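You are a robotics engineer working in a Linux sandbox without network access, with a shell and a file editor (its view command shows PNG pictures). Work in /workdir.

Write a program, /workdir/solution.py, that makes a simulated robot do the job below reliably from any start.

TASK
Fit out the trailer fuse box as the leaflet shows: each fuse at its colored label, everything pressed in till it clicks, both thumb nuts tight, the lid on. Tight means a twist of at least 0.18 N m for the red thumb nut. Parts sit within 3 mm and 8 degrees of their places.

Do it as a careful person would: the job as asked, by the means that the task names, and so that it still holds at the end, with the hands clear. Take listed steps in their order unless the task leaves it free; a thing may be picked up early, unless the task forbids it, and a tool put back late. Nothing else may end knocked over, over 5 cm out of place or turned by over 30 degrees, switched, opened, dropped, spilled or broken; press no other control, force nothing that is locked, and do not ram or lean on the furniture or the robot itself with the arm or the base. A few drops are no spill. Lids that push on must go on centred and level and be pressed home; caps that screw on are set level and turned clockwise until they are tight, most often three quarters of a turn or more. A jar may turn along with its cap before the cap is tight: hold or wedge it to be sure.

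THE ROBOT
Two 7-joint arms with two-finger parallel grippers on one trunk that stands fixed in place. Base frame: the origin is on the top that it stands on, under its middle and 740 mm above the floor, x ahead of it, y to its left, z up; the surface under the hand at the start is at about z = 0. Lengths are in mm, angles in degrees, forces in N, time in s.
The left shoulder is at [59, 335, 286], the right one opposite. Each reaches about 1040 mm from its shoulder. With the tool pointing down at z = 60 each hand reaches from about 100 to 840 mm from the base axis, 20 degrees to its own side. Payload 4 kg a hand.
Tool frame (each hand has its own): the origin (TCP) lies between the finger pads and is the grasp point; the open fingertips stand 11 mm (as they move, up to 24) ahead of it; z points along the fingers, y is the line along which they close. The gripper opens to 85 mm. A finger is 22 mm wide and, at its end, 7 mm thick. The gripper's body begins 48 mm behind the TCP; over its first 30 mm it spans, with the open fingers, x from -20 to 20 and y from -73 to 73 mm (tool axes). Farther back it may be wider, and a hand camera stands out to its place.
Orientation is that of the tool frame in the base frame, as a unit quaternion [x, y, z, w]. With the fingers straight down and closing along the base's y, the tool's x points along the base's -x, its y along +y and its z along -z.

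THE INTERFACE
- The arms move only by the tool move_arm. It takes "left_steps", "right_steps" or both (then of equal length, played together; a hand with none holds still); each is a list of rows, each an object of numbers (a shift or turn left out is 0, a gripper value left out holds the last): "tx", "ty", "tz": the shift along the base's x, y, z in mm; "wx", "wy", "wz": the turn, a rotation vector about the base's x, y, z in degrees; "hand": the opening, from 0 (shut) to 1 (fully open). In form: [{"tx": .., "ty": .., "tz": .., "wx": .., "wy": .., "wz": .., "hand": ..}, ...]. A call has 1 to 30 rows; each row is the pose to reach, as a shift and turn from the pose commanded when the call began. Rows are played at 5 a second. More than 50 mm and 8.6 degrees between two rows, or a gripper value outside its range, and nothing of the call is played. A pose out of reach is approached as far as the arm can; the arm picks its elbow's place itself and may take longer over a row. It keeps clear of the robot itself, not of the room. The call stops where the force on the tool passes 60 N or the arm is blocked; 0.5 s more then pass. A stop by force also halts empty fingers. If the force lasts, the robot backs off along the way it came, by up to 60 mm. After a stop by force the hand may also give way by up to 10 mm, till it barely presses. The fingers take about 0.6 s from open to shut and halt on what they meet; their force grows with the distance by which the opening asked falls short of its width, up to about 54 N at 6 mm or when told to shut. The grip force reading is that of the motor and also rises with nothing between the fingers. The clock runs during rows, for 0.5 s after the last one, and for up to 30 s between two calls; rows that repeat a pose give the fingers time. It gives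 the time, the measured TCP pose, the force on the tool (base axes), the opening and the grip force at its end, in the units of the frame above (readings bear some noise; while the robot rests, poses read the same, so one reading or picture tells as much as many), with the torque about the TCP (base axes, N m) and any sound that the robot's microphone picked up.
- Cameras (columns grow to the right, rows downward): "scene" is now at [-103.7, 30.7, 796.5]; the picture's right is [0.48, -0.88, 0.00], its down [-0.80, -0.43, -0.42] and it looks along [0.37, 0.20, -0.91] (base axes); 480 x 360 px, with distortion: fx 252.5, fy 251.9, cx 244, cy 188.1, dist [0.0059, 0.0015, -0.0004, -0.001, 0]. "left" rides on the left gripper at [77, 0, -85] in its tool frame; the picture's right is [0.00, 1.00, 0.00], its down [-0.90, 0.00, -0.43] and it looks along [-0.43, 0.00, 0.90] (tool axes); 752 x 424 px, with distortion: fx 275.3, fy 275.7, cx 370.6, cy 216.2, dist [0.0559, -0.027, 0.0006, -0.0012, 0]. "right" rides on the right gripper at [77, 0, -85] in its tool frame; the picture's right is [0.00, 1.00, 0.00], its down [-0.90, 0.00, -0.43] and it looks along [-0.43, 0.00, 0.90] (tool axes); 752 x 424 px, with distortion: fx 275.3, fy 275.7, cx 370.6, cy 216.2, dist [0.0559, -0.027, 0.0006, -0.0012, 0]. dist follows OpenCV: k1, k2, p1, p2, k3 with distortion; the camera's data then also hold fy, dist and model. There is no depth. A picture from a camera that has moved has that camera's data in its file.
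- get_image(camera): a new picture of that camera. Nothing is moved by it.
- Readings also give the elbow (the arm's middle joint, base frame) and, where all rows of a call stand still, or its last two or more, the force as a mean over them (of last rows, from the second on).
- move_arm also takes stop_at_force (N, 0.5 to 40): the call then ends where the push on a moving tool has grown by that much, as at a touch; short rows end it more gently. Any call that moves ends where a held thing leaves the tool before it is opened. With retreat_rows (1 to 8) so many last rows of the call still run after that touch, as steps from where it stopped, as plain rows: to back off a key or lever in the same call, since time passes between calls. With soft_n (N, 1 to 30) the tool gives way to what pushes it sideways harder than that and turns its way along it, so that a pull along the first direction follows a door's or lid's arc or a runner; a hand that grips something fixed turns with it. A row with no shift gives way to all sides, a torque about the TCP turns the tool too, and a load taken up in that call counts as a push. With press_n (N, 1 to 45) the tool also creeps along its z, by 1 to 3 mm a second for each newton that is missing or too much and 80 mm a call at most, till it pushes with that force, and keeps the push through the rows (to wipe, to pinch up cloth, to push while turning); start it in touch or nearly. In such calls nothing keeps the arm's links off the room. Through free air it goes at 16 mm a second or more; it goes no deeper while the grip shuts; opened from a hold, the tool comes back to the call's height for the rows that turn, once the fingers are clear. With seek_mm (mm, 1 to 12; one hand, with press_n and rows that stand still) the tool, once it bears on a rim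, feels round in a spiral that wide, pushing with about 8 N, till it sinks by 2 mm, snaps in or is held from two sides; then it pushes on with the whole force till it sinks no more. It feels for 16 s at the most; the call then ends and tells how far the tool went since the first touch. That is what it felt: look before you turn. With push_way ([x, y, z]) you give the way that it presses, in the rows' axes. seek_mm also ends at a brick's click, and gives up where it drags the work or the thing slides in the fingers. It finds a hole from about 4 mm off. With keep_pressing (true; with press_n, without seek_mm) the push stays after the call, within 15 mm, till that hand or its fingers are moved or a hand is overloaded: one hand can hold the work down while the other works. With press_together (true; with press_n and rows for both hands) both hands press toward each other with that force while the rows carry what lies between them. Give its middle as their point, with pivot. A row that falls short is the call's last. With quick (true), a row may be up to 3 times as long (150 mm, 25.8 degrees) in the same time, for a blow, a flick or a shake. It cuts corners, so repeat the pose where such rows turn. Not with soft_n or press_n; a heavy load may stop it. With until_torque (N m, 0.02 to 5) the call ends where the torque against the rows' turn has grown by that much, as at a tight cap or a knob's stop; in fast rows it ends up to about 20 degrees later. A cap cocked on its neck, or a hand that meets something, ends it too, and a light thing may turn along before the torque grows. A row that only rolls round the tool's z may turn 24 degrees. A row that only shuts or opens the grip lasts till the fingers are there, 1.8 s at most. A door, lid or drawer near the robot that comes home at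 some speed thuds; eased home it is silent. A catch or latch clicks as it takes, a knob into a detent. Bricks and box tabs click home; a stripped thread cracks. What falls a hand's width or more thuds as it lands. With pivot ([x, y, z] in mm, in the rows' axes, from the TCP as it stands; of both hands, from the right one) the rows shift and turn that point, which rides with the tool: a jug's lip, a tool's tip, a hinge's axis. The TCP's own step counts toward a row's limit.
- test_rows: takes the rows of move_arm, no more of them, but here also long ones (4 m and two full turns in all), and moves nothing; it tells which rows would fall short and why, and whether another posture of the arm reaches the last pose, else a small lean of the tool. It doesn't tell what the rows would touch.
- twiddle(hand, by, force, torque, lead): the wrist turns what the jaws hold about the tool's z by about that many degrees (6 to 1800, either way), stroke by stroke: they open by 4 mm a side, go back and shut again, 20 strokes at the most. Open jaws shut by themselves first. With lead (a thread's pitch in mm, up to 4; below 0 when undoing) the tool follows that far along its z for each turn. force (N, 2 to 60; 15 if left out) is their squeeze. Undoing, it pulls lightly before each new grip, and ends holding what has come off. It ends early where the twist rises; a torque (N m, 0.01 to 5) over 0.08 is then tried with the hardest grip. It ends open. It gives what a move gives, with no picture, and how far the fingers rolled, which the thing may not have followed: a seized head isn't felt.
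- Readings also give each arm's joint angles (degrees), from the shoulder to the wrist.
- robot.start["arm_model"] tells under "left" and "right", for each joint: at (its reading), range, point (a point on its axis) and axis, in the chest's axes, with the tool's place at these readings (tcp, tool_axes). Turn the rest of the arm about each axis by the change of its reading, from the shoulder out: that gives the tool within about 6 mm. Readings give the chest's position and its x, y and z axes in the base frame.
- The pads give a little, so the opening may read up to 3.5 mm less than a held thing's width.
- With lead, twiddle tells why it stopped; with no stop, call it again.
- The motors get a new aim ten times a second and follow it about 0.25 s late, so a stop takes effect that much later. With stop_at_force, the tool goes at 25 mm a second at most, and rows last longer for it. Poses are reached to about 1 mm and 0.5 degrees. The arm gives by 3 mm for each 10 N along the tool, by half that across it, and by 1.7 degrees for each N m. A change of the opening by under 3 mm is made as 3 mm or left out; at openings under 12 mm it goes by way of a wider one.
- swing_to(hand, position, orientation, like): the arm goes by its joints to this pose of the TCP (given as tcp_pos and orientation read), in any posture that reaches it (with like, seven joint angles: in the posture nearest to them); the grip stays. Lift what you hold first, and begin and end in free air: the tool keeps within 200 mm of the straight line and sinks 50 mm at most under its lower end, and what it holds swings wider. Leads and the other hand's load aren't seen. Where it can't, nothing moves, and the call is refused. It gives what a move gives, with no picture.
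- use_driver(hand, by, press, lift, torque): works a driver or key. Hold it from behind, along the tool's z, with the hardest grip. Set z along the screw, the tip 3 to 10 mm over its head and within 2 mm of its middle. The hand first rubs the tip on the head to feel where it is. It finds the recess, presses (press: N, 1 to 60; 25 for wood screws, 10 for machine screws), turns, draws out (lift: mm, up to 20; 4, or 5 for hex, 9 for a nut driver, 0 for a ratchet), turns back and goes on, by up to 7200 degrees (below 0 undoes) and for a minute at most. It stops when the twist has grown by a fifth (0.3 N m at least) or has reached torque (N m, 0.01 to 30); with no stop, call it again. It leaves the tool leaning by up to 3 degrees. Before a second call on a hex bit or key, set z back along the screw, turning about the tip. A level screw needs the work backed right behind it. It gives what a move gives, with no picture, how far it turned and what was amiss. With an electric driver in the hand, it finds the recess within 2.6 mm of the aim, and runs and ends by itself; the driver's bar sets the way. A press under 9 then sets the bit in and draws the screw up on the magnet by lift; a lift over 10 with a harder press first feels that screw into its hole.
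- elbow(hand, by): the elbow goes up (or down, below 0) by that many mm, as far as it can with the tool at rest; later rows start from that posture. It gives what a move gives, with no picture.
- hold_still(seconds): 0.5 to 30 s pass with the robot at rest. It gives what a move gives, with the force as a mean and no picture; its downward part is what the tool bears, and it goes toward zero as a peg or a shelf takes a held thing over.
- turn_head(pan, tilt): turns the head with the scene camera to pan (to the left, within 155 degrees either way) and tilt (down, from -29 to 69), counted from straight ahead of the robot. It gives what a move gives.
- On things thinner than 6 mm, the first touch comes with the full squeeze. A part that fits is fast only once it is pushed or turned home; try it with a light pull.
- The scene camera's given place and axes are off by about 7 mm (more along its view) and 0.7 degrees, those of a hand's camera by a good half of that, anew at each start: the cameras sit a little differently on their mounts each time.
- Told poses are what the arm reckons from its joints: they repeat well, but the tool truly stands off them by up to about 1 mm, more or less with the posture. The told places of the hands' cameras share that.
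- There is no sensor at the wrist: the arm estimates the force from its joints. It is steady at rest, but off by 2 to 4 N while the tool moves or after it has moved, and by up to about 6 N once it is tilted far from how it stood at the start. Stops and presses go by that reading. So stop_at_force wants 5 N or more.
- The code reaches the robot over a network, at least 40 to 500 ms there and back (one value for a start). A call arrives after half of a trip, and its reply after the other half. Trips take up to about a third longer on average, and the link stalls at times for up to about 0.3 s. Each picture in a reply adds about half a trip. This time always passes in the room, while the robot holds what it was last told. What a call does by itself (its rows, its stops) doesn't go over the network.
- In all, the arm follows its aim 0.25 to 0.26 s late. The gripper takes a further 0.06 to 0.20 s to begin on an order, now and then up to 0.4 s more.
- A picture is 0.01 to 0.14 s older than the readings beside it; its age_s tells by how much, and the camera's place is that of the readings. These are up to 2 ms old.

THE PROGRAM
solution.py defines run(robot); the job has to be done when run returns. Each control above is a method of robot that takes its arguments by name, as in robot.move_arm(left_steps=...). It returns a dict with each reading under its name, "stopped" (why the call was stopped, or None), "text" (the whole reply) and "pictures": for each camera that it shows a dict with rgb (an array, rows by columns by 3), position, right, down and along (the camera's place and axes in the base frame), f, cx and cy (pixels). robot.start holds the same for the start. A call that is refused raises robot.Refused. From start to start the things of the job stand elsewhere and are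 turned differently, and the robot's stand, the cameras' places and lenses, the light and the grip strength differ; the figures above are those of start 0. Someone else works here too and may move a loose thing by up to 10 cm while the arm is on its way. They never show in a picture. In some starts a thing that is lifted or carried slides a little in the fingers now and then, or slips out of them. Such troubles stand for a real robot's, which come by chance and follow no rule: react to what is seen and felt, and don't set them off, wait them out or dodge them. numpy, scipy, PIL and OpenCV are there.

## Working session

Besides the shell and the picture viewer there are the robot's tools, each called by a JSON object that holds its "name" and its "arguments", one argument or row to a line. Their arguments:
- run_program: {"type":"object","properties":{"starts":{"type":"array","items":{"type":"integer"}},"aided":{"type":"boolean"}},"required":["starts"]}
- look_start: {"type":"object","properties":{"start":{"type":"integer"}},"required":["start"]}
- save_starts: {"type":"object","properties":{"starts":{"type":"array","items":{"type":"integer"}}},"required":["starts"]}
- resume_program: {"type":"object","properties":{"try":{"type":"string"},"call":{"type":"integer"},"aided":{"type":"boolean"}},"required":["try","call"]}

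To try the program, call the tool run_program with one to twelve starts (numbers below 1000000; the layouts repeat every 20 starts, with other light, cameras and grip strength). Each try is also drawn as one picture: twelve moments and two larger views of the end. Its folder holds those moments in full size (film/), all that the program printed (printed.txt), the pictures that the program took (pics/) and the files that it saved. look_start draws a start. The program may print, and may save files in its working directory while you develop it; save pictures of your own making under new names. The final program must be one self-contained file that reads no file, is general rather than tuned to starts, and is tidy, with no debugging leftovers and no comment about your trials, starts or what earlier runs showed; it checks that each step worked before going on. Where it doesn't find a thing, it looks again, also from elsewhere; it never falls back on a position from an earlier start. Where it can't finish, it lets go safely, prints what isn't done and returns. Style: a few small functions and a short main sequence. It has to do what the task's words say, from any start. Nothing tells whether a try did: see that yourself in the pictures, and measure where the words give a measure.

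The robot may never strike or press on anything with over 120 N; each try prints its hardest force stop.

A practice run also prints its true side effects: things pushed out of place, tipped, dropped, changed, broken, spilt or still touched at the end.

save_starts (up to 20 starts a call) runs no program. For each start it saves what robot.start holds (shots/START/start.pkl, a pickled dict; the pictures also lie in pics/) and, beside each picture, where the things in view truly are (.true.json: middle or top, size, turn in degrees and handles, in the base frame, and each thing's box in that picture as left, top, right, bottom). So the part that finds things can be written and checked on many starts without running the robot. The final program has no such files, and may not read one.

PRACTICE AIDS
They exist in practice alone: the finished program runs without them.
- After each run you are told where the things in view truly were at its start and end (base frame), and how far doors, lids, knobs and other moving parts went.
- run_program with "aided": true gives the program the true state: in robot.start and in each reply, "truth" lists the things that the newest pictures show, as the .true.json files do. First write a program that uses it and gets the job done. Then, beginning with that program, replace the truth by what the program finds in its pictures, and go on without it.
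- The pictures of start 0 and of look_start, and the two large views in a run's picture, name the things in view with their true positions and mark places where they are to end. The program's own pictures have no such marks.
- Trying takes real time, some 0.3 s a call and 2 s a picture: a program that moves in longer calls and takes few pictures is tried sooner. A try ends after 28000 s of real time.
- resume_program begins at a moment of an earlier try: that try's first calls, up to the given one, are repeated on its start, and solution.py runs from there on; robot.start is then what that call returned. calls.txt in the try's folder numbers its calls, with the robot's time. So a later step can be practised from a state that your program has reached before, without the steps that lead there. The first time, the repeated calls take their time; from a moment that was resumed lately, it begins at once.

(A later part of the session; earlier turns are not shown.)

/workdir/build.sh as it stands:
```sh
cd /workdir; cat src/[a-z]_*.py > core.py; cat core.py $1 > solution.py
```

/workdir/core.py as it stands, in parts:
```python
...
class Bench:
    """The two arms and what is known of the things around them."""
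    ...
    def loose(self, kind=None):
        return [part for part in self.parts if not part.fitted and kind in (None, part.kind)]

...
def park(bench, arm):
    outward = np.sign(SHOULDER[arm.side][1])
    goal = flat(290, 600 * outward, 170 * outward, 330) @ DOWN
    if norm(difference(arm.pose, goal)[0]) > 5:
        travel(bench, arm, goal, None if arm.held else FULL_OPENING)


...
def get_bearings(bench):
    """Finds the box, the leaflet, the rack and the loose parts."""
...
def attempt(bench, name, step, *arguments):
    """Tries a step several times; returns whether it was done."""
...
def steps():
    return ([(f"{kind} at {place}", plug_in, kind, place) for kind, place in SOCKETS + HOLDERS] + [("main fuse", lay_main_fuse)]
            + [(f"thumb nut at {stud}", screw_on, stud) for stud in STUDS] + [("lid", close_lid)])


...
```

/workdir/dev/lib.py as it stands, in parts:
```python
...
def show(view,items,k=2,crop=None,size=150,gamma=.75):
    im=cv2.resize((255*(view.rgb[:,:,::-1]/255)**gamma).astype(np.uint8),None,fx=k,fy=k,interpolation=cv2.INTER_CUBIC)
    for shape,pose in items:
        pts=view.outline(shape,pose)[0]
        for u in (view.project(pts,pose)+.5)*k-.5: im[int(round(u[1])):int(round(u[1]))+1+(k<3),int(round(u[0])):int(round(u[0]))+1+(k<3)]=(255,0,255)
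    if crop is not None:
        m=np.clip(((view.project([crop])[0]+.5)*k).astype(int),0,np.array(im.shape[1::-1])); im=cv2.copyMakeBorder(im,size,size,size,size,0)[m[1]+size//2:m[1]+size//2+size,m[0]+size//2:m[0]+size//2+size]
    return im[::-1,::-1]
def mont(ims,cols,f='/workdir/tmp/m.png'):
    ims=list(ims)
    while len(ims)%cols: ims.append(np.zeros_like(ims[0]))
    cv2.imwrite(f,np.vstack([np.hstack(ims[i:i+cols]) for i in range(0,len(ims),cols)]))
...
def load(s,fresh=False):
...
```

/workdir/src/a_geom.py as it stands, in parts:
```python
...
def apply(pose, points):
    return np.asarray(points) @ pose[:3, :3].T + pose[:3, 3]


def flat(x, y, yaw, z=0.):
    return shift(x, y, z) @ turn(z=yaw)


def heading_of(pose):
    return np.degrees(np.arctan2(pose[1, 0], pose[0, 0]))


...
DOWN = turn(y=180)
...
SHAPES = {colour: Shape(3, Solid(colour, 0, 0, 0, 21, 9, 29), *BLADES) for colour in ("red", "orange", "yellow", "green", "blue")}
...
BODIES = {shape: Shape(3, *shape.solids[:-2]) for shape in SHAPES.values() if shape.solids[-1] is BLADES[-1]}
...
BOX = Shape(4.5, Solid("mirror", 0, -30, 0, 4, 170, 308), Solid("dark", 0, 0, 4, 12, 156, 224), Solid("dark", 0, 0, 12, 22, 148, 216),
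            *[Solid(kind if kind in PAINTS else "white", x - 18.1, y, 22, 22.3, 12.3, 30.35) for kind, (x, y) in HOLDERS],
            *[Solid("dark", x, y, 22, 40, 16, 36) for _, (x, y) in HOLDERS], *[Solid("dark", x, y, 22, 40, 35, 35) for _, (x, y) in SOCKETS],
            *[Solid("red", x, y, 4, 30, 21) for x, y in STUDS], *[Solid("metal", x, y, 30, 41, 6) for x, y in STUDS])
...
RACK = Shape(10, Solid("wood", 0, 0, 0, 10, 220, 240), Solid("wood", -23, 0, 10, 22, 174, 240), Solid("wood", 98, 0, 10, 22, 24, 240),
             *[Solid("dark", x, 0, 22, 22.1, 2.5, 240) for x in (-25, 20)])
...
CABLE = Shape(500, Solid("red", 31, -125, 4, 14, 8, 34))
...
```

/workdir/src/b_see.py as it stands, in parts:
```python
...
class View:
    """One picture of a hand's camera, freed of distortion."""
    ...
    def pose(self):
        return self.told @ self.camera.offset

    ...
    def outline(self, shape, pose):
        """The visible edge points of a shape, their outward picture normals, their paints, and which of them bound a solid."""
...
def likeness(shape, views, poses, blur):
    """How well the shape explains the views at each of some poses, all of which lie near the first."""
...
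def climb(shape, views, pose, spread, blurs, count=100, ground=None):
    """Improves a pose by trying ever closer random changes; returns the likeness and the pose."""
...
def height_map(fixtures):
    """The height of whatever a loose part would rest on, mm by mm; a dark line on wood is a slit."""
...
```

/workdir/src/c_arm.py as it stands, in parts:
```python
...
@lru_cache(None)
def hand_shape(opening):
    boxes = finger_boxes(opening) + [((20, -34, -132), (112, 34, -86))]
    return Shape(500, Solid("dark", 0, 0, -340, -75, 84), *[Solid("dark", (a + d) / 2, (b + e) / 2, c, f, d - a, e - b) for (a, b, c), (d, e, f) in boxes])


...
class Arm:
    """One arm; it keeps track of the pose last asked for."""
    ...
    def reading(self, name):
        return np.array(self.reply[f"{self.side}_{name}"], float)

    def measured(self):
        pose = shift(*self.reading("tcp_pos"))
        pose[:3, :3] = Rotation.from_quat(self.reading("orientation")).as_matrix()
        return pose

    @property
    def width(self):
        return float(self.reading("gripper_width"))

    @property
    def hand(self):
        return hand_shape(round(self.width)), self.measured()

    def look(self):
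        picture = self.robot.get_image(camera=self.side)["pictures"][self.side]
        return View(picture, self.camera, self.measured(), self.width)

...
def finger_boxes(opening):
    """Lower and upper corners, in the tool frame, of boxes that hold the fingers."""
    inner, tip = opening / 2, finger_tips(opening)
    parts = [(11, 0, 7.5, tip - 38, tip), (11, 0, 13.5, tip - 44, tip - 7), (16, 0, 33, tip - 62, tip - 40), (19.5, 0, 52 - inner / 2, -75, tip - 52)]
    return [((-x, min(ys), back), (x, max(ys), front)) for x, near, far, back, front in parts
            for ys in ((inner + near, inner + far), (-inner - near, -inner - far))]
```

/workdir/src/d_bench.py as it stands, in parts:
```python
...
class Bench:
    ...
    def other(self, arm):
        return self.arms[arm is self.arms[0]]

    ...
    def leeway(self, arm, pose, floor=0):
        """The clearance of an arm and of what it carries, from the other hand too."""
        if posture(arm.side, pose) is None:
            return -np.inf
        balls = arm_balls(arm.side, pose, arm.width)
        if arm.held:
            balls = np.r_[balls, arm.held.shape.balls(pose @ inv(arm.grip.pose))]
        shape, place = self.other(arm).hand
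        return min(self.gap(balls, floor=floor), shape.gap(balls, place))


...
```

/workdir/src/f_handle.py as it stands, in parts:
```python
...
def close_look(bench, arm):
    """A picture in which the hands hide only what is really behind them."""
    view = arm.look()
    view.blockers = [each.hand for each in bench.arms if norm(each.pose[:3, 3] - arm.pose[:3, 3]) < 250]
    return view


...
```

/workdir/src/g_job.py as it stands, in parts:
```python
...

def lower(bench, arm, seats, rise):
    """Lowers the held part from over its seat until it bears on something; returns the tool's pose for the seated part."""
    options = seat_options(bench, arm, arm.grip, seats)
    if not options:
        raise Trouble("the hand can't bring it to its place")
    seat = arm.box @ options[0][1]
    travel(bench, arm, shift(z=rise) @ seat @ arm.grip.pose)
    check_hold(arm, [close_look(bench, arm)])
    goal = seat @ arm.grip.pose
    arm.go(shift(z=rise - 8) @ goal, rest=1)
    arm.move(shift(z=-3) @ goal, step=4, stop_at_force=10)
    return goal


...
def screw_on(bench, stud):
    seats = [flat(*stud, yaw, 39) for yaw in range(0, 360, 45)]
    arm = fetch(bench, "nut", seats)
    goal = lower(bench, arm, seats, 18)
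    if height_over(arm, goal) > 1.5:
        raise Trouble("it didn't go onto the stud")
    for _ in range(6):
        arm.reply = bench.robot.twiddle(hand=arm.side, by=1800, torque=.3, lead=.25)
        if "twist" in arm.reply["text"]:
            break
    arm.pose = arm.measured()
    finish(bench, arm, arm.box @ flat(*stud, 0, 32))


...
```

```bash
cd /workdir && cat dev/lib.py dev/t21.py rec.py; ls runs | tail -30; ls shots | head -30
```

```text
import sys,pickle,glob,time; sys.path.insert(0,'/workdir')
from core import *
import core
np.set_printoptions(precision=2,suppress=True,linewidth=170)
def yaw(p): return np.degrees(np.arctan2(p[1,0],p[0,0]))
def xy(p): return '(%.1f,%.1f,%.1f y%.1f)'%(*p[:3,3],yaw(p))
def show(view,items,k=2,crop=None,size=150,gamma=.75):
    im=cv2.resize((255*(view.rgb[:,:,::-1]/255)**gamma).astype(np.uint8),None,fx=k,fy=k,interpolation=cv2.INTER_CUBIC)
    for shape,pose in items:
        pts=view.outline(shape,pose)[0]
        for u in (view.project(pts,pose)+.5)*k-.5: im[int(round(u[1])):int(round(u[1]))+1+(k<3),int(round(u[0])):int(round(u[0]))+1+(k<3)]=(255,0,255)
    if crop is not None:
        m=np.clip(((view.project([crop])[0]+.5)*k).astype(int),0,np.array(im.shape[1::-1])); im=cv2.copyMakeBorder(im,size,size,size,size,0)[m[1]+size//2:m[1]+size//2+size,m[0]+size//2:m[0]+size//2+size]
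    return im[::-1,::-1]
def mont(ims,cols,f='/workdir/tmp/m.png'):
    ims=list(ims)
    while len(ims)%cols: ims.append(np.zeros_like(ims[0]))
    cv2.imwrite(f,np.vstack([np.hstack(ims[i:i+cols]) for i in range(0,len(ims),cols)]))
import os
class R: start=pickle.load(open('/workdir/shots/0/start.pkl','rb'))
RUNS={int(f.split('start')[1].split('/')[0]):f for f in sorted(glob.glob('/workdir/runs/01[2-9]_start*/data.pk'))}
def load(s,fresh=False):
    d=pickle.load(open(RUNS[s],'rb')); b=Bench(R); cams={a.side:a.camera for a in b.arms}; G={}; th={}
    for e in d:
        cams[e['side']].doubt=6 if e['tag'] in('survey','cal') else 2
        G.setdefault(e['tag'],[]).append(View(e['pic'],cams[e['side']],e['tool'],e['opening']))
        for t in e['truth']: th[t['name'],tuple(t['centre'])]=t
    V=G.pop('survey'); C=G.pop('cal')
    for c in cams.values(): balance_colours(c,V)
    f=f'/workdir/dev/cache_{s}.pk'
    if fresh or not os.path.exists(f):
        find_fixtures(b,V)
        for a in b.arms: a.box=measure_box(a,V+C,b.box)
        pickle.dump((b.rack,b.fixtures[-1][1],[(a.box,a.camera.offset) for a in b.arms]),open(f,'wb'))
    b.rack,b.leaflet,k=pickle.load(open(f,'rb'))
    for a,(bx,o) in zip(b.arms,k): a.box=bx; a.camera.offset=o
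    b.box=b.arms[0].box; b.fixtures={TRUNK:np.eye(4),BOX:b.box,CABLE:b.box,RACK:b.rack,LEAFLET_AND_STAND:b.leaflet}; b.views=V+C; b.ground=height_map([(k,b.fixtures[k]) for k in (BOX,CABLE,RACK)])
    return b,V,C,G,list(th.values())
def kind_of(t):
    n=t['name']
    for k in ('main fuse','nut','lid','flasher','relay','breaker','red','orange','yellow','green','blue'):
        if k in n: return k
from lib import *
for s in map(int,sys.argv[1:]):
    b,V,C,G,T=load(s); t0=time.time(); RV=[v for t,g in G.items() if t[0]=='rack' for v in g]
    if len(RV)<3: continue
    core.look_round=lambda *a,**k:RV; core.place_box=lambda b:0
    get_bearings(b); o=''; t1=time.time()
    for p in b.parts:
        d=[norm(apply(p.pose,p.shape.middle)-t['centre']) for t in T if kind_of(t)==p.kind]+[99]
        if min(d)>3 and p.kind!='lid' and not(p.kind=='nut' and 57<min(d)<62): o+=' %s:%d'%(p.kind,min(d))+(xy(p.pose) if min(d)>15 else '')
    print(s,'%.0fs'%(t1-t0),dict(NEEDED-Counter(p.kind for p in b.parts)),o)
    for p in b.loose():
        g=[g for t,g in G.items() if t[0]!='rack' and norm(p.middle[:2]-np.array(t[1][:2]))<25]
        if g and not p.measured: measure(b,p,g[0])
    o=''; left=b.loose()
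    for kind,place in SOCKETS+HOLDERS+[('main fuse',0),('nut',0),('lid',0)]:
        p=next((p for p in left if p.kind==kind),None)
        if not p: continue
        left.remove(p)
        seats={'main fuse':[flat(0,-150,y,30) for y in(90,-90)],'nut':[flat(31,-150,y,39) for y in range(0,360,45)],'lid':[flat(0,0,y,12) for y in(0,180)]}.get(kind) or [flat(*place,y,35) for y in((0,180) if SHAPES[kind] in BODIES else(0,))]
        pl=plan_pick(b,p,seats)
        if pl and pl[1].use!='shift': o+=' '+pl[0].side[0].upper()+pl[1].use[0]; continue
        o+=' [%s %s t%d]'%(kind[:3],p.middle.round().astype(int).tolist(),np.degrees(np.arccos(p.pose[2,2].clip(-1,1))))+('%s%s%d/%d'%(pl[0].side[0].upper(),pl[1].use[0],pl[2]-pl[1].width,np.degrees(np.arccos(-(p.pose@pl[1].pose)[2,2].clip(-1,1)))) if pl else 'NONE')
    print('   ',o,'%.0fs'%(time.time()-t1))


import sys,pickle,time
np.set_printoptions(precision=1,suppress=True,linewidth=170)
def xy(p): return '(%.1f,%.1f,%.1f y%.1f)'%(*p[:3,3],heading_of(p))
DATA=[]; TAG=['survey']
def _look(self):
    r=self.robot.get_image(camera=self.side); p=r['pictures'][self.side]
    DATA.append(dict(tag=TAG[0],side=self.side,pic=p,truth=r.get('truth'),tool=self.measured(),opening=float(self.reading('gripper_width'))))
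    return View(p,self.camera,self.measured(),self.reading('gripper_width'))
Arm.look=_look
_travel=travel
def travel(bench,arm,goal,opening=None):
    t=arm.reply['clock']
    try: _travel(bench,arm,goal,opening)
    finally:
        p=arm.measured(); w=p[:3,3]-310*p[:3,2]-SHOULDER[arm.side]; u=w/norm(w); sd=np.cross([0,0,1],u); sd/=norm(sd); up=np.cross(u,sd); e=arm.reading('elbow')-SHOULDER[arm.side]
        print(' ',arm.side,arm.reply['clock'],xy(goal),'err',np.r_[difference(goal,p)],'sw %.0f'%np.degrees(np.arctan2(e@sd,e@up)),posture(arm.side,goal).round(),arm.reading('joint angles').round())
_swing=Arm.swing
def _sw(self,pose):
    ok=_swing(self,pose)
    if not ok: print('REFUSED',self.side,xy(pose),posture(self.side,pose).round(),self.reading('joint angles').round())
    return ok
Arm.swing=_sw
008_start0
009_start0
010_start0
010_start1
010_start2
010_start3
011_start0
011_start1
011_start2
011_start3
011_start4
011_start5
011_start6
011_start7
011_start8
011_start9
012_start0
012_start19
013_start1
013_start10
013_start11
013_start12
013_start2
013_start3
013_start4
013_start5
013_start6
013_start7
013_start8
013_start9
0
1
10
11
12
13
14
15
16
17
18
19
2
3
4
5
6
7
8
9
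```

```bash
cd /workdir && python - <<'E'
import pickle,json
d=pickle.load(open('runs/013_start1/data.pk','rb'))
for t in d[2]['truth'][:5]: print(t)
print(d[2]['pic'].keys())
E
ls runs/013_start1 runs/013_start1/pics | head -30; head -5 runs/013_start1/calls.txt; du -sh runs; df -h /workdir | tail -1
```

```text
{'name': 'main fuse', 'centre': [207.0, -10.0, 29.0], 'size': [22.0, 82.0, 13.0], 'yaw': 0.0, 'tilt': 0, 'foot_top_z': [22.0, 35.0]}
{'name': 'green blade fuse', 'centre': [260.0, -116.0, 27.0], 'size': [29.0, 9.0, 33.0], 'yaw': -90.0, 'tilt': 0, 'foot_top_z': [10.0, 43.0]}
{'name': 'yellow blade fuse', 'centre': [305.0, -70.0, 27.0], 'size': [29.0, 9.0, 33.0], 'yaw': -90.0, 'tilt': 0, 'foot_top_z': [10.0, 43.0]}
{'name': 'circuit breaker', 'centre': [305.0, -162.0, 32.0], 'size': [29.0, 9.0, 43.0], 'yaw': -90.0, 'tilt': 0, 'foot_top_z': [10.0, 53.0]}
{'name': 'orange blade fuse', 'centre': [252.0, 117.0, 9.0], 'size': [29.0, 9.0, 33.0], 'yaw': 0.0, 'tilt': 90, 'foot_top_z': [4.0, 13.0]}
dict_keys(['position', 'right', 'down', 'along', 'f', 'cx', 'cy', 'fy', 'dist', 'model', 'age_s', 'rgb'])
runs/013_start1:
calls.txt
data.pk
film
film.png
log.txt
pics
printed.txt
solution.py

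runs/013_start1/pics:
000_left.json
000_left.png
000_right.json
000_right.png
000_scene.json
000_scene.png
003_left.json
003_left.png
006_left.json
006_left.png
008_left.json
008_left.png
011_left.json
011_left.png
015_right.json
015_right.png
018_right.json
018_right.png
020_right.json
1 5.4 s swing_to
2 5.6 s get_image
3 15.7 s swing_to
4 15.8 s get_image
5 19.8 s swing_to
1.2G	runs
/dev/vda        252G  2.6G   79G   4% /
```

```bash
cd /workdir && cat > dbg.py <<'E'


# ======== debugging harness (never part of the final program)
import sys,pickle,time,os,traceback,json,io
np.set_printoptions(precision=1,suppress=True,linewidth=200)
RESUME=None; ONLY=None; LOGF=None; NOW=dict(n=0,clock=0,truth=[],tag='')
def log(*a):
    if LOGF: print(*a,file=LOGF)
def xy(p): return '(%.1f,%.1f,%.1f y%.0f t%.0f)'%(*p[:3,3],heading_of(p),np.degrees(np.arccos(np.clip(p[2,2],-1,1))))
def kind_of(t):
    for k in ('main fuse','nut','lid','flasher','relay','breaker','red','orange','yellow','green','blue'):
        if k in t['name']: return k
def versus(kind,pose):
    c=apply(pose,SHAPES[kind].middle); ts=[t for t in NOW['truth'] or [] if kind_of(t)==kind]
    if not ts: return 'est %s no truth'%c
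    t=min(ts,key=lambda t:norm(c-t['centre']))
    return 'est %s y%.0f t%.0f | err %s true y%s t%s'%(c,heading_of(pose),np.degrees(np.arccos(np.clip(pose[2,2],-1,1))),c-t['centre'],t.get('yaw'),t.get('tilt'))
class Proxy:
    def __init__(s,robot): s._r=robot; s.start=robot.start; s.Refused=robot.Refused
    def __getattr__(s,name):
        f=getattr(s._r,name)
        def call(**k):
            NOW['n']+=1
            try: r=f(**k)
            except s.Refused as e:
                log('   #%d %s REFUSED %s'%(NOW['n'],name,str(e)[:150])); raise
            if r.get('truth'): NOW['truth']=r['truth']
            if 'clock' in r:
                NOW['clock']=r['clock']
                for side in ('left','right'):
                    if side+'_steps' in k or k.get('hand')==side:
                        opt={a:b for a,b in k.items() if a not in('left_steps','right_steps','hand','position','orientation','like')}
                        log('   #%d %.0fs %s %s n%d %s ->'%(NOW['n'],r['clock'],name[:5],side[0],len(k.get(side+'_steps',[])),opt or ''),np.array(r[side+'_tcp_pos']),'F',np.array(r[side+'_force']),'w',r[side+'_gripper_width'],
                            ('STOP '+r['stopped']) if r['stopped'] else '',('HEARD '+str(r['heard'])) if r.get('heard') else '',[l for l in r['text'].split('\n') if 'rolled' in l or 'sank' in l or 'seek' in l] or '')
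            return r
        return call
def registry():
    g=globals(); reg={k:v for k,v in g.items() if isinstance(v,Shape) or isinstance(v,type) and k in('Part','Bench','Arm','Camera','View','Grip','Shape','Solid')}
    reg.update({'S'+k:v for k,v in SHAPES.items()}); reg.update({'B'+k:BODIES[v] for k,v in SHAPES.items() if v in BODIES}); return reg
def dump(obj,f):
    names={id(v):k for k,v in registry().items()}
    class P(pickle.Pickler):
        def persistent_id(s,o):
            if isinstance(o,Proxy): return 'robot'
            if id(o) in names: return names[id(o)]
            if isinstance(o,np.ndarray) and id(o) in ARR: return ARR[id(o)][0]
            if isinstance(o,np.ndarray) and o.size>1e6: return 'ground'
    with open(f,'wb') as h: P(h).dump(obj)
ARR={}
def undump(f,robot=None):
    reg=registry(); reg['robot']=robot; reg['ground']=None; folder=os.path.dirname(f)
    class U(pickle.Unpickler):
        def persistent_load(s,k):
            if isinstance(k,str): return reg[k]
            if k[0]=='free': a=cv2.imdecode(np.frombuffer(k[1],np.uint8),0)
            else:
                _,n,side,lens,dist=k; p='%s/pics/%03d_%s.png'%(folder,n,side)
                a=cv2.undistort(np.ascontiguousarray(cv2.imread(p)[...,::-1]),np.array(lens),np.array(dist))
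            ARR[id(a)]=(k,a); return a
    o=U(open(f,'rb')).load()
    b=o.get('bench') if isinstance(o,dict) else None
    if b and RACK in b.fixtures: b.ground=height_map([(k,b.fixtures[k]) for k in (BOX,CABLE,RACK)])
    return o
def _look(self):
    pic=self.robot.get_image(camera=self.side)['pictures'][self.side]; v=View(pic,self.camera,self.measured(),self.width); v.n=NOW['n']; v.truth=NOW['truth']; v.tool=self.measured(); v.opening=self.width; v.side=self.side
    for k in [k for k,(_,a) in ARR.items() if sys.getrefcount(a)<=3]: del ARR[k]
    ARR[id(v.rgb)]=(('rgb',v.n,self.side,v.lens.tolist(),list(pic['dist'])),v.rgb); ARR[id(v.free)]=(('free',cv2.imencode('.png',v.free)[1].tobytes()),v.free)
    log('   #%d look %s'%(v.n,self.side)); return v
Arm.look=_look
def wrap(name,after=None,before=None,save=False):
    f=globals().get(name)
    if not f: return
    def g(*a,**k):
        if before: log(' >',name,before(*a,**k))
        if save and LOGF: dump(dict(bench=BENCH[0],args=a,truth=NOW['truth']),'a_%04d_%s.pk'%(NOW['n'],name))
        try: r=f(*a,**k)
        except Trouble as t: log(' !',name,t); raise
        if after: log(' <',name,after(r,*a,**k))
        return r
    globals()[name]=g
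BENCH=[None]
def held(arm): return '%s %s grip %s rot %s '%(arm.side,arm.grip.use,arm.grip.pose[:3,3],Rotation.from_matrix(arm.grip.pose[:3,:3]).as_rotvec(degrees=True))+versus(arm.held.kind,arm.measured()@inv(arm.grip.pose)) if arm.held else 'nothing held'
wrap('place_box',lambda r,b:[xy(a.box) for a in b.arms])
wrap('place_rack',lambda r,b:xy(b.fixtures[RACK]))
wrap('get_bearings',lambda r,b:''.join('\n      %s %s m%d'%(p.kind,xy(p.pose),p.measured) for p in b.parts))
wrap('take_stock',lambda r,b,v,k,*a,**kw:(k,[xy(p.pose) for p in b.loose(k)]),save=True)
wrap('measure',lambda r,b,p,v:(p.kind,p in b.parts,versus(p.kind,p.pose)),save=True)
wrap('recognise',lambda r,k,*a,**kw:(k,'%.2f'%r[0],xy(r[1])))
wrap('plan_pick',lambda r,b,p,s:r and (r[0].side,r[1].use,r[2],xy(p.pose@r[1].pose)),save=True)
wrap('pick',lambda r,b,a,*x:held(a))
wrap('check_hold',lambda r,a,*v,**k:(r,held(a)),save=True)
wrap('hand_over',lambda r,*a:held(r),lambda *a:'')
wrap('travel',None,lambda b,a,g,o=None:(a.side,xy(g)))
for name in ('set_down','recover','examine','survey','lower','press'): wrap(name,lambda r,*a,**k:r if isinstance(r,(bool,float)) else '',lambda *a,**k:'')
def run(robot):
    global LOGF
    LOGF=open('log.txt','w',buffering=1); robot=Proxy(robot); t0=time.process_time(); first=0
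    if RESUME:
        ck=undump(RESUME,robot); bench=ck['bench']; first=ck['step']; NOW.update(ck['now'])
        for a in bench.arms: a.reply=robot.start if 'clock' in robot.start else a.reply
    else: bench=Bench(robot); [setattr(a,'reply',{k:v for k,v in a.reply.items() if k!='pictures'}) for a in bench.arms]
    BENCH[0]=bench
    try:
        if not RESUME: get_bearings(bench)
        for i,step in enumerate(steps()):
            if i<first or ONLY and i not in ONLY: continue
            dump(dict(bench=bench,step=i,now=dict(NOW)),'ck_%02d.pk'%i)
            log('STEP',i,step[0],'call',NOW['n'],'clock',NOW['clock'],'cpu %.0f'%(time.process_time()-t0))
            if not attempt(bench,*step): print('Not done:',step[0]); log('NOT DONE'); break
        else:
            for arm in bench.arms: park(bench,arm)
    except Exception:
        log(traceback.format_exc()); print(traceback.format_exc()[-600:])
    log('END call',NOW['n'],'clock',NOW['clock'],'cpu %.0f'%(time.process_time()-t0))
E
cat > cfg.py <<'E'
ONLY=range(0,6)
print(os.getcwd(), os.path.exists('/workdir/runs/013_start1/log.txt'))
E
sh build.sh "dbg.py cfg.py"; python -c "import solution"; cat > .gitignore <<'E'
runs
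shots
tmp
pics
start0
*.pk
*.pkl
__pycache__
E
git add -A >/dev/null; git commit -qm "first draft"
```

```text
/workdir True
bash: git: command not found
bash: git: command not found
```

{"name": "run_program", "arguments": {
  "starts": [0],
  "aided": true
}}

```text
start 0: the program ran to its end; ended at 427 s after 140 calls; force stops 0; side effects: none; picture: runs/014_start0/film.png
truly, at the start (base frame, mm): main fuse middle [207.0, -10.0, 29.0], turned 0.0 degrees; green blade fuse middle [260.0, -116.0, 27.0], turned -90.0 degrees; yellow blade fuse middle [305.0, -70.0, 27.0], turned -90.0 degrees; circuit breaker middle [305.0, -162.0, 32.0], turned -90.0 degrees; orange blade fuse middle [347.0, 69.0, 5.0], turned 92.0 degrees; blue blade fuse middle [410.0, -9.0, 5.0], turned 178.0 degrees; red blade fuse middle [260.0, -24.0, 27.0], turned -90.0 degrees; orange blade fuse middle [305.0, 22.0, 27.0], turned -90.0 degrees; yellow blade fuse middle [260.0, -70.0, 27.0], turned -90.0 degrees; green blade fuse middle [305.0, -116.0, 27.0], turned -90.0 degrees; circuit breaker middle [260.0, -162.0, 32.0], turned -90.0 degrees; plug-in relay middle [385.0, -240.0, 14.0], turned -127.0 degrees; turn signal flasher middle [423.0, -130.0, 14.0], turned -4.0 degrees; plug-in relay middle [417.0, -69.0, 14.0], turned -15.0 degrees; plug-in relay middle [398.0, 166.0, 14.0], turned -31.0 degrees; red thumb nut middle [207.0, -100.0, 32.0], turned -90.0 degrees
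truly, at the end (base frame, mm): main fuse middle [207.0, -10.0, 29.0], turned 0.0 degrees; green blade fuse middle [260.0, -116.0, 27.0], turned -90.0 degrees; yellow blade fuse middle [305.0, -70.0, 27.0], turned -90.0 degrees; circuit breaker middle [305.0, -162.0, 32.0], turned -90.0 degrees; orange blade fuse middle [347.0, 69.0, 5.0], turned 92.0 degrees; blue blade fuse middle [410.0, -9.0, 5.0], turned 178.0 degrees; red blade fuse middle [260.0, -24.0, 27.0], turned -90.0 degrees; orange blade fuse middle [305.0, 22.0, 27.0], turned -90.0 degrees; yellow blade fuse middle [260.0, -70.0, 27.0], turned -90.0 degrees; green blade fuse middle [305.0, -116.0, 27.0], turned -90.0 degrees; circuit breaker middle [260.0, -162.0, 32.0], turned -90.0 degrees; plug-in relay middle [385.0, -240.0, 14.0], turned -127.0 degrees; turn signal flasher middle [423.0, -130.0, 14.0], turned -4.0 degrees; plug-in relay middle [417.0, -69.0, 14.0], turned -15.0 degrees; plug-in relay middle [398.0, 166.0, 14.0], turned -31.0 degrees; red thumb nut middle [207.0, -100.0, 32.0], turned -90.0 degrees
/workdir/runs/014_start0 True
relay at (47, 78): it isn't where it was
relay at (47, 78): it isn't where it was
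relay at (47, 78): it isn't where it was
relay at (47, 78): it isn't where it was
relay at (47, 78): it isn't where it was
relay at (47, 78): it isn't where it was
Not done: relay at (47, 78)
```

```bash
cd /workdir; rm .gitignore; cut -c1-170 runs/014_start0/log.txt | grep -v "recognise\|take_stock" | sed -n '1,200p' | awk '/get_bearings/{p=1} p' | head -70; ls runs/014_start0/pics | tail -5; tail -2 runs/014_start0/calls.txt; tail -1 runs/014_start0/log.txt
```

```text
 < get_bearings 
      breaker (260.0,-161.5,22.0 y1 t0) m1
      green (259.8,-115.8,22.0 y1 t0) m1
      yellow (259.8,-69.6,22.0 y1 t0) m1
      red (259.7,-23.6,22.0 y0 t0) m1
      breaker (304.6,-161.6,22.0 y-1 t0) m1
      green (304.9,-116.0,22.0 y1 t0) m1
      yellow (304.8,-70.4,22.0 y1 t0) m1
      orange (304.7,22.8,22.0 y-2 t0) m1
      main fuse (206.6,-9.9,22.0 y0 t0) m0
      nut (206.8,-159.7,22.0 y14 t0) m0
      nut (206.8,-99.7,22.0 y153 t0) m0
      flasher (413.5,-129.3,14.0 y-96 t90) m0
      orange (342.1,69.3,4.5 y-28 t90) m0
      blue (412.8,-14.5,6.1 y178 t91) m0
      lid (197.4,653.4,0.0 y135 t0) m0
      relay (424.3,-67.5,14.0 y91 t90) m0
      relay (392.3,-221.1,14.0 y-20 t90) m0
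      relay (665.7,176.6,14.0 y100 t90) m0
STEP 0 relay at (47, 78) call 57 clock 171.5 cpu 42
 > examine 
 > travel ('right', '(370.8,-67.6,112.0 y180 t180)')
   #58 200s move_ r n6  -> [370.7 -67.8 111.8] F [-1.1 -0.7  0.8] w 85.0   
   #59 look right
 > travel ('right', '(417.7,-28.2,112.0 y80 t180)')
   #60 207s swing r n0  -> [417.7 -28.6 112. ] F [ 1.2 -1.   0.5] w 85.0   
   #61 208s move_ r n1  -> [417.7 -28.6 112.1] F [ 1.1 -1.1  0.6] w 85.0   
   #62 look right
 > travel ('right', '(430.8,-102.2,112.0 y-60 t180)')
   #63 216s swing r n0  -> [ 431.  -102.3  111.7] F [-0.4  0.  -0.4] w 85.0   
   #64 217s move_ r n1  -> [ 431.  -102.2  111.7] F [-0.2  0.  -0.4] w 85.0   
   #65 look right
 < measure ('flasher', True, 'est [ 422.7 -128.7   14. ] y-96 t90 | err [-0.3  1.3  0. ] true y-4.0 t91')
 < measure ('blue', True, 'est [409.9  -8.2   4.5] y-114 t90 | err [-0.1  0.8 -0.5] true y178.0 t90')
 < measure ('relay', True, 'est [416.8 -69.1  14. ] y91 t90 | err [-0.2 -0.1  0. ] true y-15.0 t90')
 < examine 
 < plan_pick ('right', 'hand over', np.float64(47.0), '(421.8,-69.0,29.0 y1 t180)')
 > travel ('right', '(421.8,-69.0,79.0 y1 t180)')
   #66 226s swing r n0  -> [421.6 -68.7 110.3] F [ 0.9 -0.2  0.8] w 85.0   
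   #67 227s move_ r n2  -> [421.3 -68.7  79. ] F [ 1.8 -0.2  1. ] w 47.2   
   #68 look right
 ! pick it isn't where it was
 > recover 
   #69 229s move_ r n2  -> [421.4 -68.7  79.2] F [ 1.9 -0.3  1. ] w 56.2   
   #70 230s move_ r n2  -> [421.8 -68.6 128.7] F [ 1.3  0.7 -2.3] w 56.2   
 < recover 
 > examine 
 > travel ('right', '(430.8,-102.3,112.0 y-60 t180)')
   #71 235s swing r n0  -> [ 430.9 -102.2  111.4] F [1.1 1.8 3. ] w 56.2   
   #72 236s move_ r n1  -> [ 430.9 -102.2  111.4] F [1.  1.9 3.1] w 85.0   
   #73 look right
 > travel ('right', '(417.7,-28.2,112.0 y80 t180)')
   #74 244s swing r n0  -> [417.4 -28.1 111.5] F [ 2.2 -0.4  0.8] w 85.0   
   #75 245s move_ r n1  -> [417.3 -28.2 111.5] F [ 2.1 -0.5  0.8] w 85.0   
   #76 look right
 > travel ('right', '(370.8,-67.6,112.0 y180 t180)')
   #77 252s swing r n0  -> [370.3 -68.  111.9] F [2.1 1.2 1.5] w 85.0   
   #78 252s move_ r n1  -> [370.3 -67.9 111.8] F [2.1 1.2 1.4] w 85.0   
   #79 look right
 < measure ('relay', True, 'est [416.6 -69.2  14. ] y90 t90 | err [-0.4 -0.2  0. ] true y-15.0 t90')
 < examine 
 < plan_pick ('right', 'hand over', np.float64(47.0), '(421.6,-69.2,29.0 y0 t180)')
 > travel ('right', '(421.6,-69.2,79.0 y0 t180)')
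   #80 265s swing r n0  -> [421.5 -69.9 110.1] F [0.2 2.  1.7] w 85.0   
   #81 267s move_ r n2  -> [421.2 -69.6  79.2] F [0.  0.1 1.1] w 47.2   
   #82 look right
 ! pick it isn't where it was
 > recover 
   #83 268s move_ r n2  -> [421.3 -69.6  79.5] F [0.  0.2 0.9] w 56.2   
   #84 270s move_ r n2  -> [422.1 -69.5 129.1] F [1.6 0.2 0.5] w 56.2   
163_right.png
167_right.json
167_right.png
170_right.json
170_right.png
139 426.2 s move_arm
140 427.4 s move_arm
END call 140 clock 427.4 cpu 65
```

```bash
cd /workdir && cat runs/014_start0/pics/003_left.json | head -c 600; echo; python - <<'E'
import re
s=open('dbg.py').read()
s=s.replace("""                _,n,side,lens,dist=k; p='%s/pics/%03d_%s.png'%(folder,n,side)
""","""                _,(folder,n),side,lens,dist=k; p=[f for f in sorted(glob.glob(folder+'/pics/*.png'),key=lambda f:int(f.split('/')[-1].split('_')[0])) if '/000_' not in f][n]
""")
s=s.replace("('rgb',v.n,self.side","('rgb',(os.getcwd(),len(SEEN)),self.side").replace("    log('   #%d look %s'%(v.n,self.side)); return v","    SEEN.append(0); log('   #%d look %s'%(v.n,self.side)); return v").replace("ARR={}","ARR={}; SEEN=[]").replace("json,io","json,io,glob")
s=s.replace("wrap('pick',","wrap('still_there',lambda r,*a:r if r is None or np.ndim(r)==0 else xy(r),save=True)\nwrap('pick',")
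open('dbg.py','w').write(s)
E
cat > dev/dl.py <<'E'
import sys,glob,os; sys.path.insert(0,'/workdir')
exec(open('/workdir/core.py').read()+open('/workdir/dbg.py').read().split('def _look')[0])
exec('def show'+open('/workdir/dev/lib.py').read().split('def show')[1].split('import os')[0])
def get(run,pat,i=0):
    fs=sorted(glob.glob('/workdir/runs/%s/%s*'%(run,pat))); o=undump(fs[i]); NOW['truth']=o.get('truth'); return o
def pics(run): return [f for f in sorted(glob.glob('/workdir/runs/%s/pics/*.png'%run),key=lambda f:int(f.split('/')[-1].split('_')[0])) if '/000_' not in f]
E
grep -c look runs/014_start0/log.txt; grep look runs/014_start0/log.txt | grep -n "#68"; ls runs/014_start0/pics/*.png | grep -v /000_ | wc -l;  ls runs/014_start0/pics/*.png | grep -v /000_ | sed -n 21p
```

```text
41
21:   #68 look right
41
runs/014_start0/pics/090_right.pngcat: runs/014_start0/pics/003_left.json: No such file or directory
```

View /workdir/runs/014_start0/pics/090_right.png

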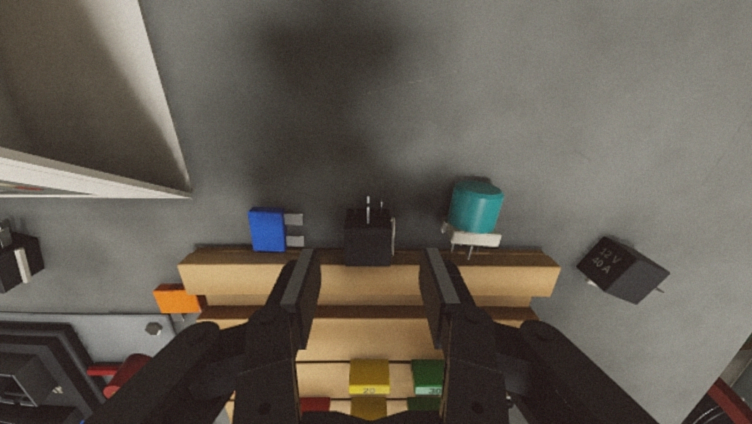

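```bash
cd /workdir && cat > dev/t22.py <<'E'
from dl import *
import re,json
run='014_start0'
ns=[int(m) for m in re.findall(r'#(\d+) look',open('/workdir/runs/%s/log.txt'%run).read())]
src=open('/workdir/dbg.py').read().split('def undump')[1].split('def _look')[0].replace("_,(folder,n),side,lens,dist=k;","_,n,side,lens,dist=k; n=ns.index(n); folder='/workdir/runs/014_start0';")
exec('def undump'+src)
o=get(run,'a_*plan_pick*'); b,part,seats=o['args']; arm=b.arms[1]
f=pics(run)[20]; pic=json.load(open(f[:-3]+'json')); pic['rgb']=cv2.imread(f)[...,::-1].copy(); print({k:v for k,v in pic.items() if k!='rgb'})
tool=flat(421.3,-68.7,1,79)@DOWN
v=View(pic,arm.camera,tool,47.2); v.blockers=[(hand_shape(47),tool)]
print(likeness(part.shape,[v],part.pose[None],1), len(v.outline(part.shape,part.pose)[0]))
s,p=climb(part.shape,[v],part.pose,(1,1,0,0,0,1.5),(2,1,1,1),60); print(s,xy(p),xy(part.pose))
v.blockers=[]
s,p=climb(part.shape,[v],part.pose,(1,1,0,0,0,1.5),(2,1,1,1),60); print(s,xy(p),xy(part.pose))
mont([show(v,[(part.shape,part.pose),(hand_shape(47),tool)],2)[::-1,::-1]],1)
E
cd dev; python t22.py
```

```text
Traceback (most recent call last):
  File "/workdir/dev/t22.py", line 7, in <module>
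    o=get(run,'a_*plan_pick*'); b,part,seats=o['args']; arm=b.arms[1]
  File "/workdir/dev/dl.py", line 5, in get
    fs=sorted(glob.glob('/workdir/runs/%s/%s*'%(run,pat))); o=undump(fs[i]); NOW['truth']=o.get('truth'); return o
                                                              ~~~~~~^^^^^^^
  File "<string>", line 1334, in undump
  File "<string>", line 1331, in persistent_load
TypeError: cannot unpack non-iterable int object
```

```bash
cd /workdir/dev; sed -i "s/^exec('def undump'+src)/import dl; dl.ns=ns; exec('def undump'+src,dl.__dict__)/" t22.py; python t22.py
```

```text
{'position': [498.3, -67.6, 163.6], 'right': [0.0098, -0.9999, 0.0002], 'down': [-0.9017, -0.0087, 0.4323], 'along': [-0.4323, -0.0044, -0.9018], 'f': 275.3, 'cx': 370.6, 'cy': 216.2, 'fy': 275.7, 'dist': [0.0559, -0.027, 0.0006, -0.0012, 0], 'model': 'radial', 'age_s': 0.024}
[0.4] 159
0.42303621338225617 (424.5,-67.5,14.0 y90 t90) (424.3,-67.5,14.0 y91 t90)
0.42303621338225617 (424.5,-67.5,14.0 y90 t90) (424.3,-67.5,14.0 y91 t90)
```

```bash
cd /workdir && python - <<'E'
s=open('src/c_arm.py').read()
s=s.replace('''def hand_shape(opening):
    boxes = finger_boxes(opening) + [((20, -34, -132), (112, 34, -86))]
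''','''def hand_shape(opening, with_camera=True):
    boxes = finger_boxes(opening) + [((20, -34, -132), (112, 34, -86))] * with_camera
''')
s=s.replace('''    @property
    def hand(self):
        return hand_shape(round(self.width)), self.measured()
''','''    def hand(self, with_camera=True):
        return hand_shape(round(self.width), with_camera), self.measured()
''')
open('src/c_arm.py','w').write(s)
s=open('src/d_bench.py').read()
s=s.replace("self.other(arm).hand\n","self.other(arm).hand()\n")
open('src/d_bench.py','w').write(s)
s=open('src/f_handle.py').read()
s=s.replace("[each.hand for each in","[each.hand(each is not arm) for each in")
open('src/f_handle.py','w').write(s)
s=open('src/g_job.py').read()
s=s.replace("for _ in range(6):\n        try:","for _ in range(TRIES):\n        try:").replace("def lower(","TRIES = 6\n\n\ndef lower(")
open('src/g_job.py','w').write(s)
s=open('dbg.py').read()
s=s.replace("log('NOT DONE'); break","log('NOT DONE'); FAILS.append(i)\n            if len(FAILS)>=MAXFAIL: break").replace("BENCH=[None]","BENCH=[None]; FAILS=[]; MAXFAIL=1")
open('dbg.py','w').write(s)
E
cat > cfg.py <<'E'
TRIES=2; MAXFAIL=3
E
sh build.sh "dbg.py cfg.py"; python -c "import solution"
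```

```text
(no output)
```

{"name": "run_program", "arguments": {
  "starts": [0],
  "aided": true
}}

```text
start 0: the program ran to its end; ended at 798 s after 328 calls; force stops 0; side effects: wj blade is still touched; picture: runs/015_start0/film.png
truly, at the start (base frame, mm): main fuse middle [207.0, -10.0, 29.0], turned 0.0 degrees; green blade fuse middle [260.0, -116.0, 27.0], turned -90.0 degrees; yellow blade fuse middle [305.0, -70.0, 27.0], turned -90.0 degrees; circuit breaker middle [305.0, -162.0, 32.0], turned -90.0 degrees; orange blade fuse middle [347.0, 69.0, 5.0], turned 92.0 degrees; blue blade fuse middle [410.0, -9.0, 5.0], turned 178.0 degrees; red blade fuse middle [260.0, -24.0, 27.0], turned -90.0 degrees; orange blade fuse middle [305.0, 22.0, 27.0], turned -90.0 degrees; yellow blade fuse middle [260.0, -70.0, 27.0], turned -90.0 degrees; green blade fuse middle [305.0, -116.0, 27.0], turned -90.0 degrees; circuit breaker middle [260.0, -162.0, 32.0], turned -90.0 degrees; plug-in relay middle [385.0, -240.0, 14.0], turned -127.0 degrees; turn signal flasher middle [423.0, -130.0, 14.0], turned -4.0 degrees; plug-in relay middle [417.0, -69.0, 14.0], turned -15.0 degrees; plug-in relay middle [398.0, 166.0, 14.0], turned -31.0 degrees; red thumb nut middle [207.0, -100.0, 32.0], turned -90.0 degrees
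truly, at the end (base frame, mm): main fuse middle [207.0, -10.0, 29.0], turned 0.0 degrees; green blade fuse middle [279.0, -13.0, 27.0], turned 15.0 degrees; yellow blade fuse middle [305.0, -70.0, 27.0], turned -90.0 degrees; circuit breaker middle [305.0, -162.0, 32.0], turned -90.0 degrees; orange blade fuse middle [347.0, 69.0, 5.0], turned 92.0 degrees; blue blade fuse middle [410.0, -9.0, 5.0], turned 178.0 degrees; red blade fuse middle [260.0, -24.0, 27.0], turned -86.0 degrees; orange blade fuse middle [305.0, 28.0, 27.0], turned -93.0 degrees; yellow blade fuse middle [260.0, -70.0, 27.0], turned -90.0 degrees; green blade fuse middle [244.0, 351.0, 83.0], turned -89.0 degrees; circuit breaker middle [260.0, -162.0, 32.0], turned -90.0 degrees; plug-in relay middle [296.0, 348.0, 43.0], turned -90.0 degrees; turn signal flasher middle [296.0, 296.0, 45.0], turned -90.0 degrees; plug-in relay middle [405.0, 247.0, 15.0], turned -129.0 degrees; red thumb nut middle [207.0, -100.0, 32.0], turned -90.0 degrees; red thumb nut middle [207.0, -160.0, 32.0], turned -90.0 degrees
relay at (47, 78): the hand can't bring it to its place
flasher at (47, 26): the hand can't bring it to its place
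relay at (47, -26): no camera gets to the spot
relay at (47, -26): no camera gets to the spot
Not done: relay at (47, -26)
relay at (47, -78): no camera gets to the spot
relay at (47, -78): no camera gets to the spot
Not done: relay at (47, -78)
green at (-6, 80): it didn't click in
green at (-6, 80): it didn't click in
Not done: green at (-6, 80)
```

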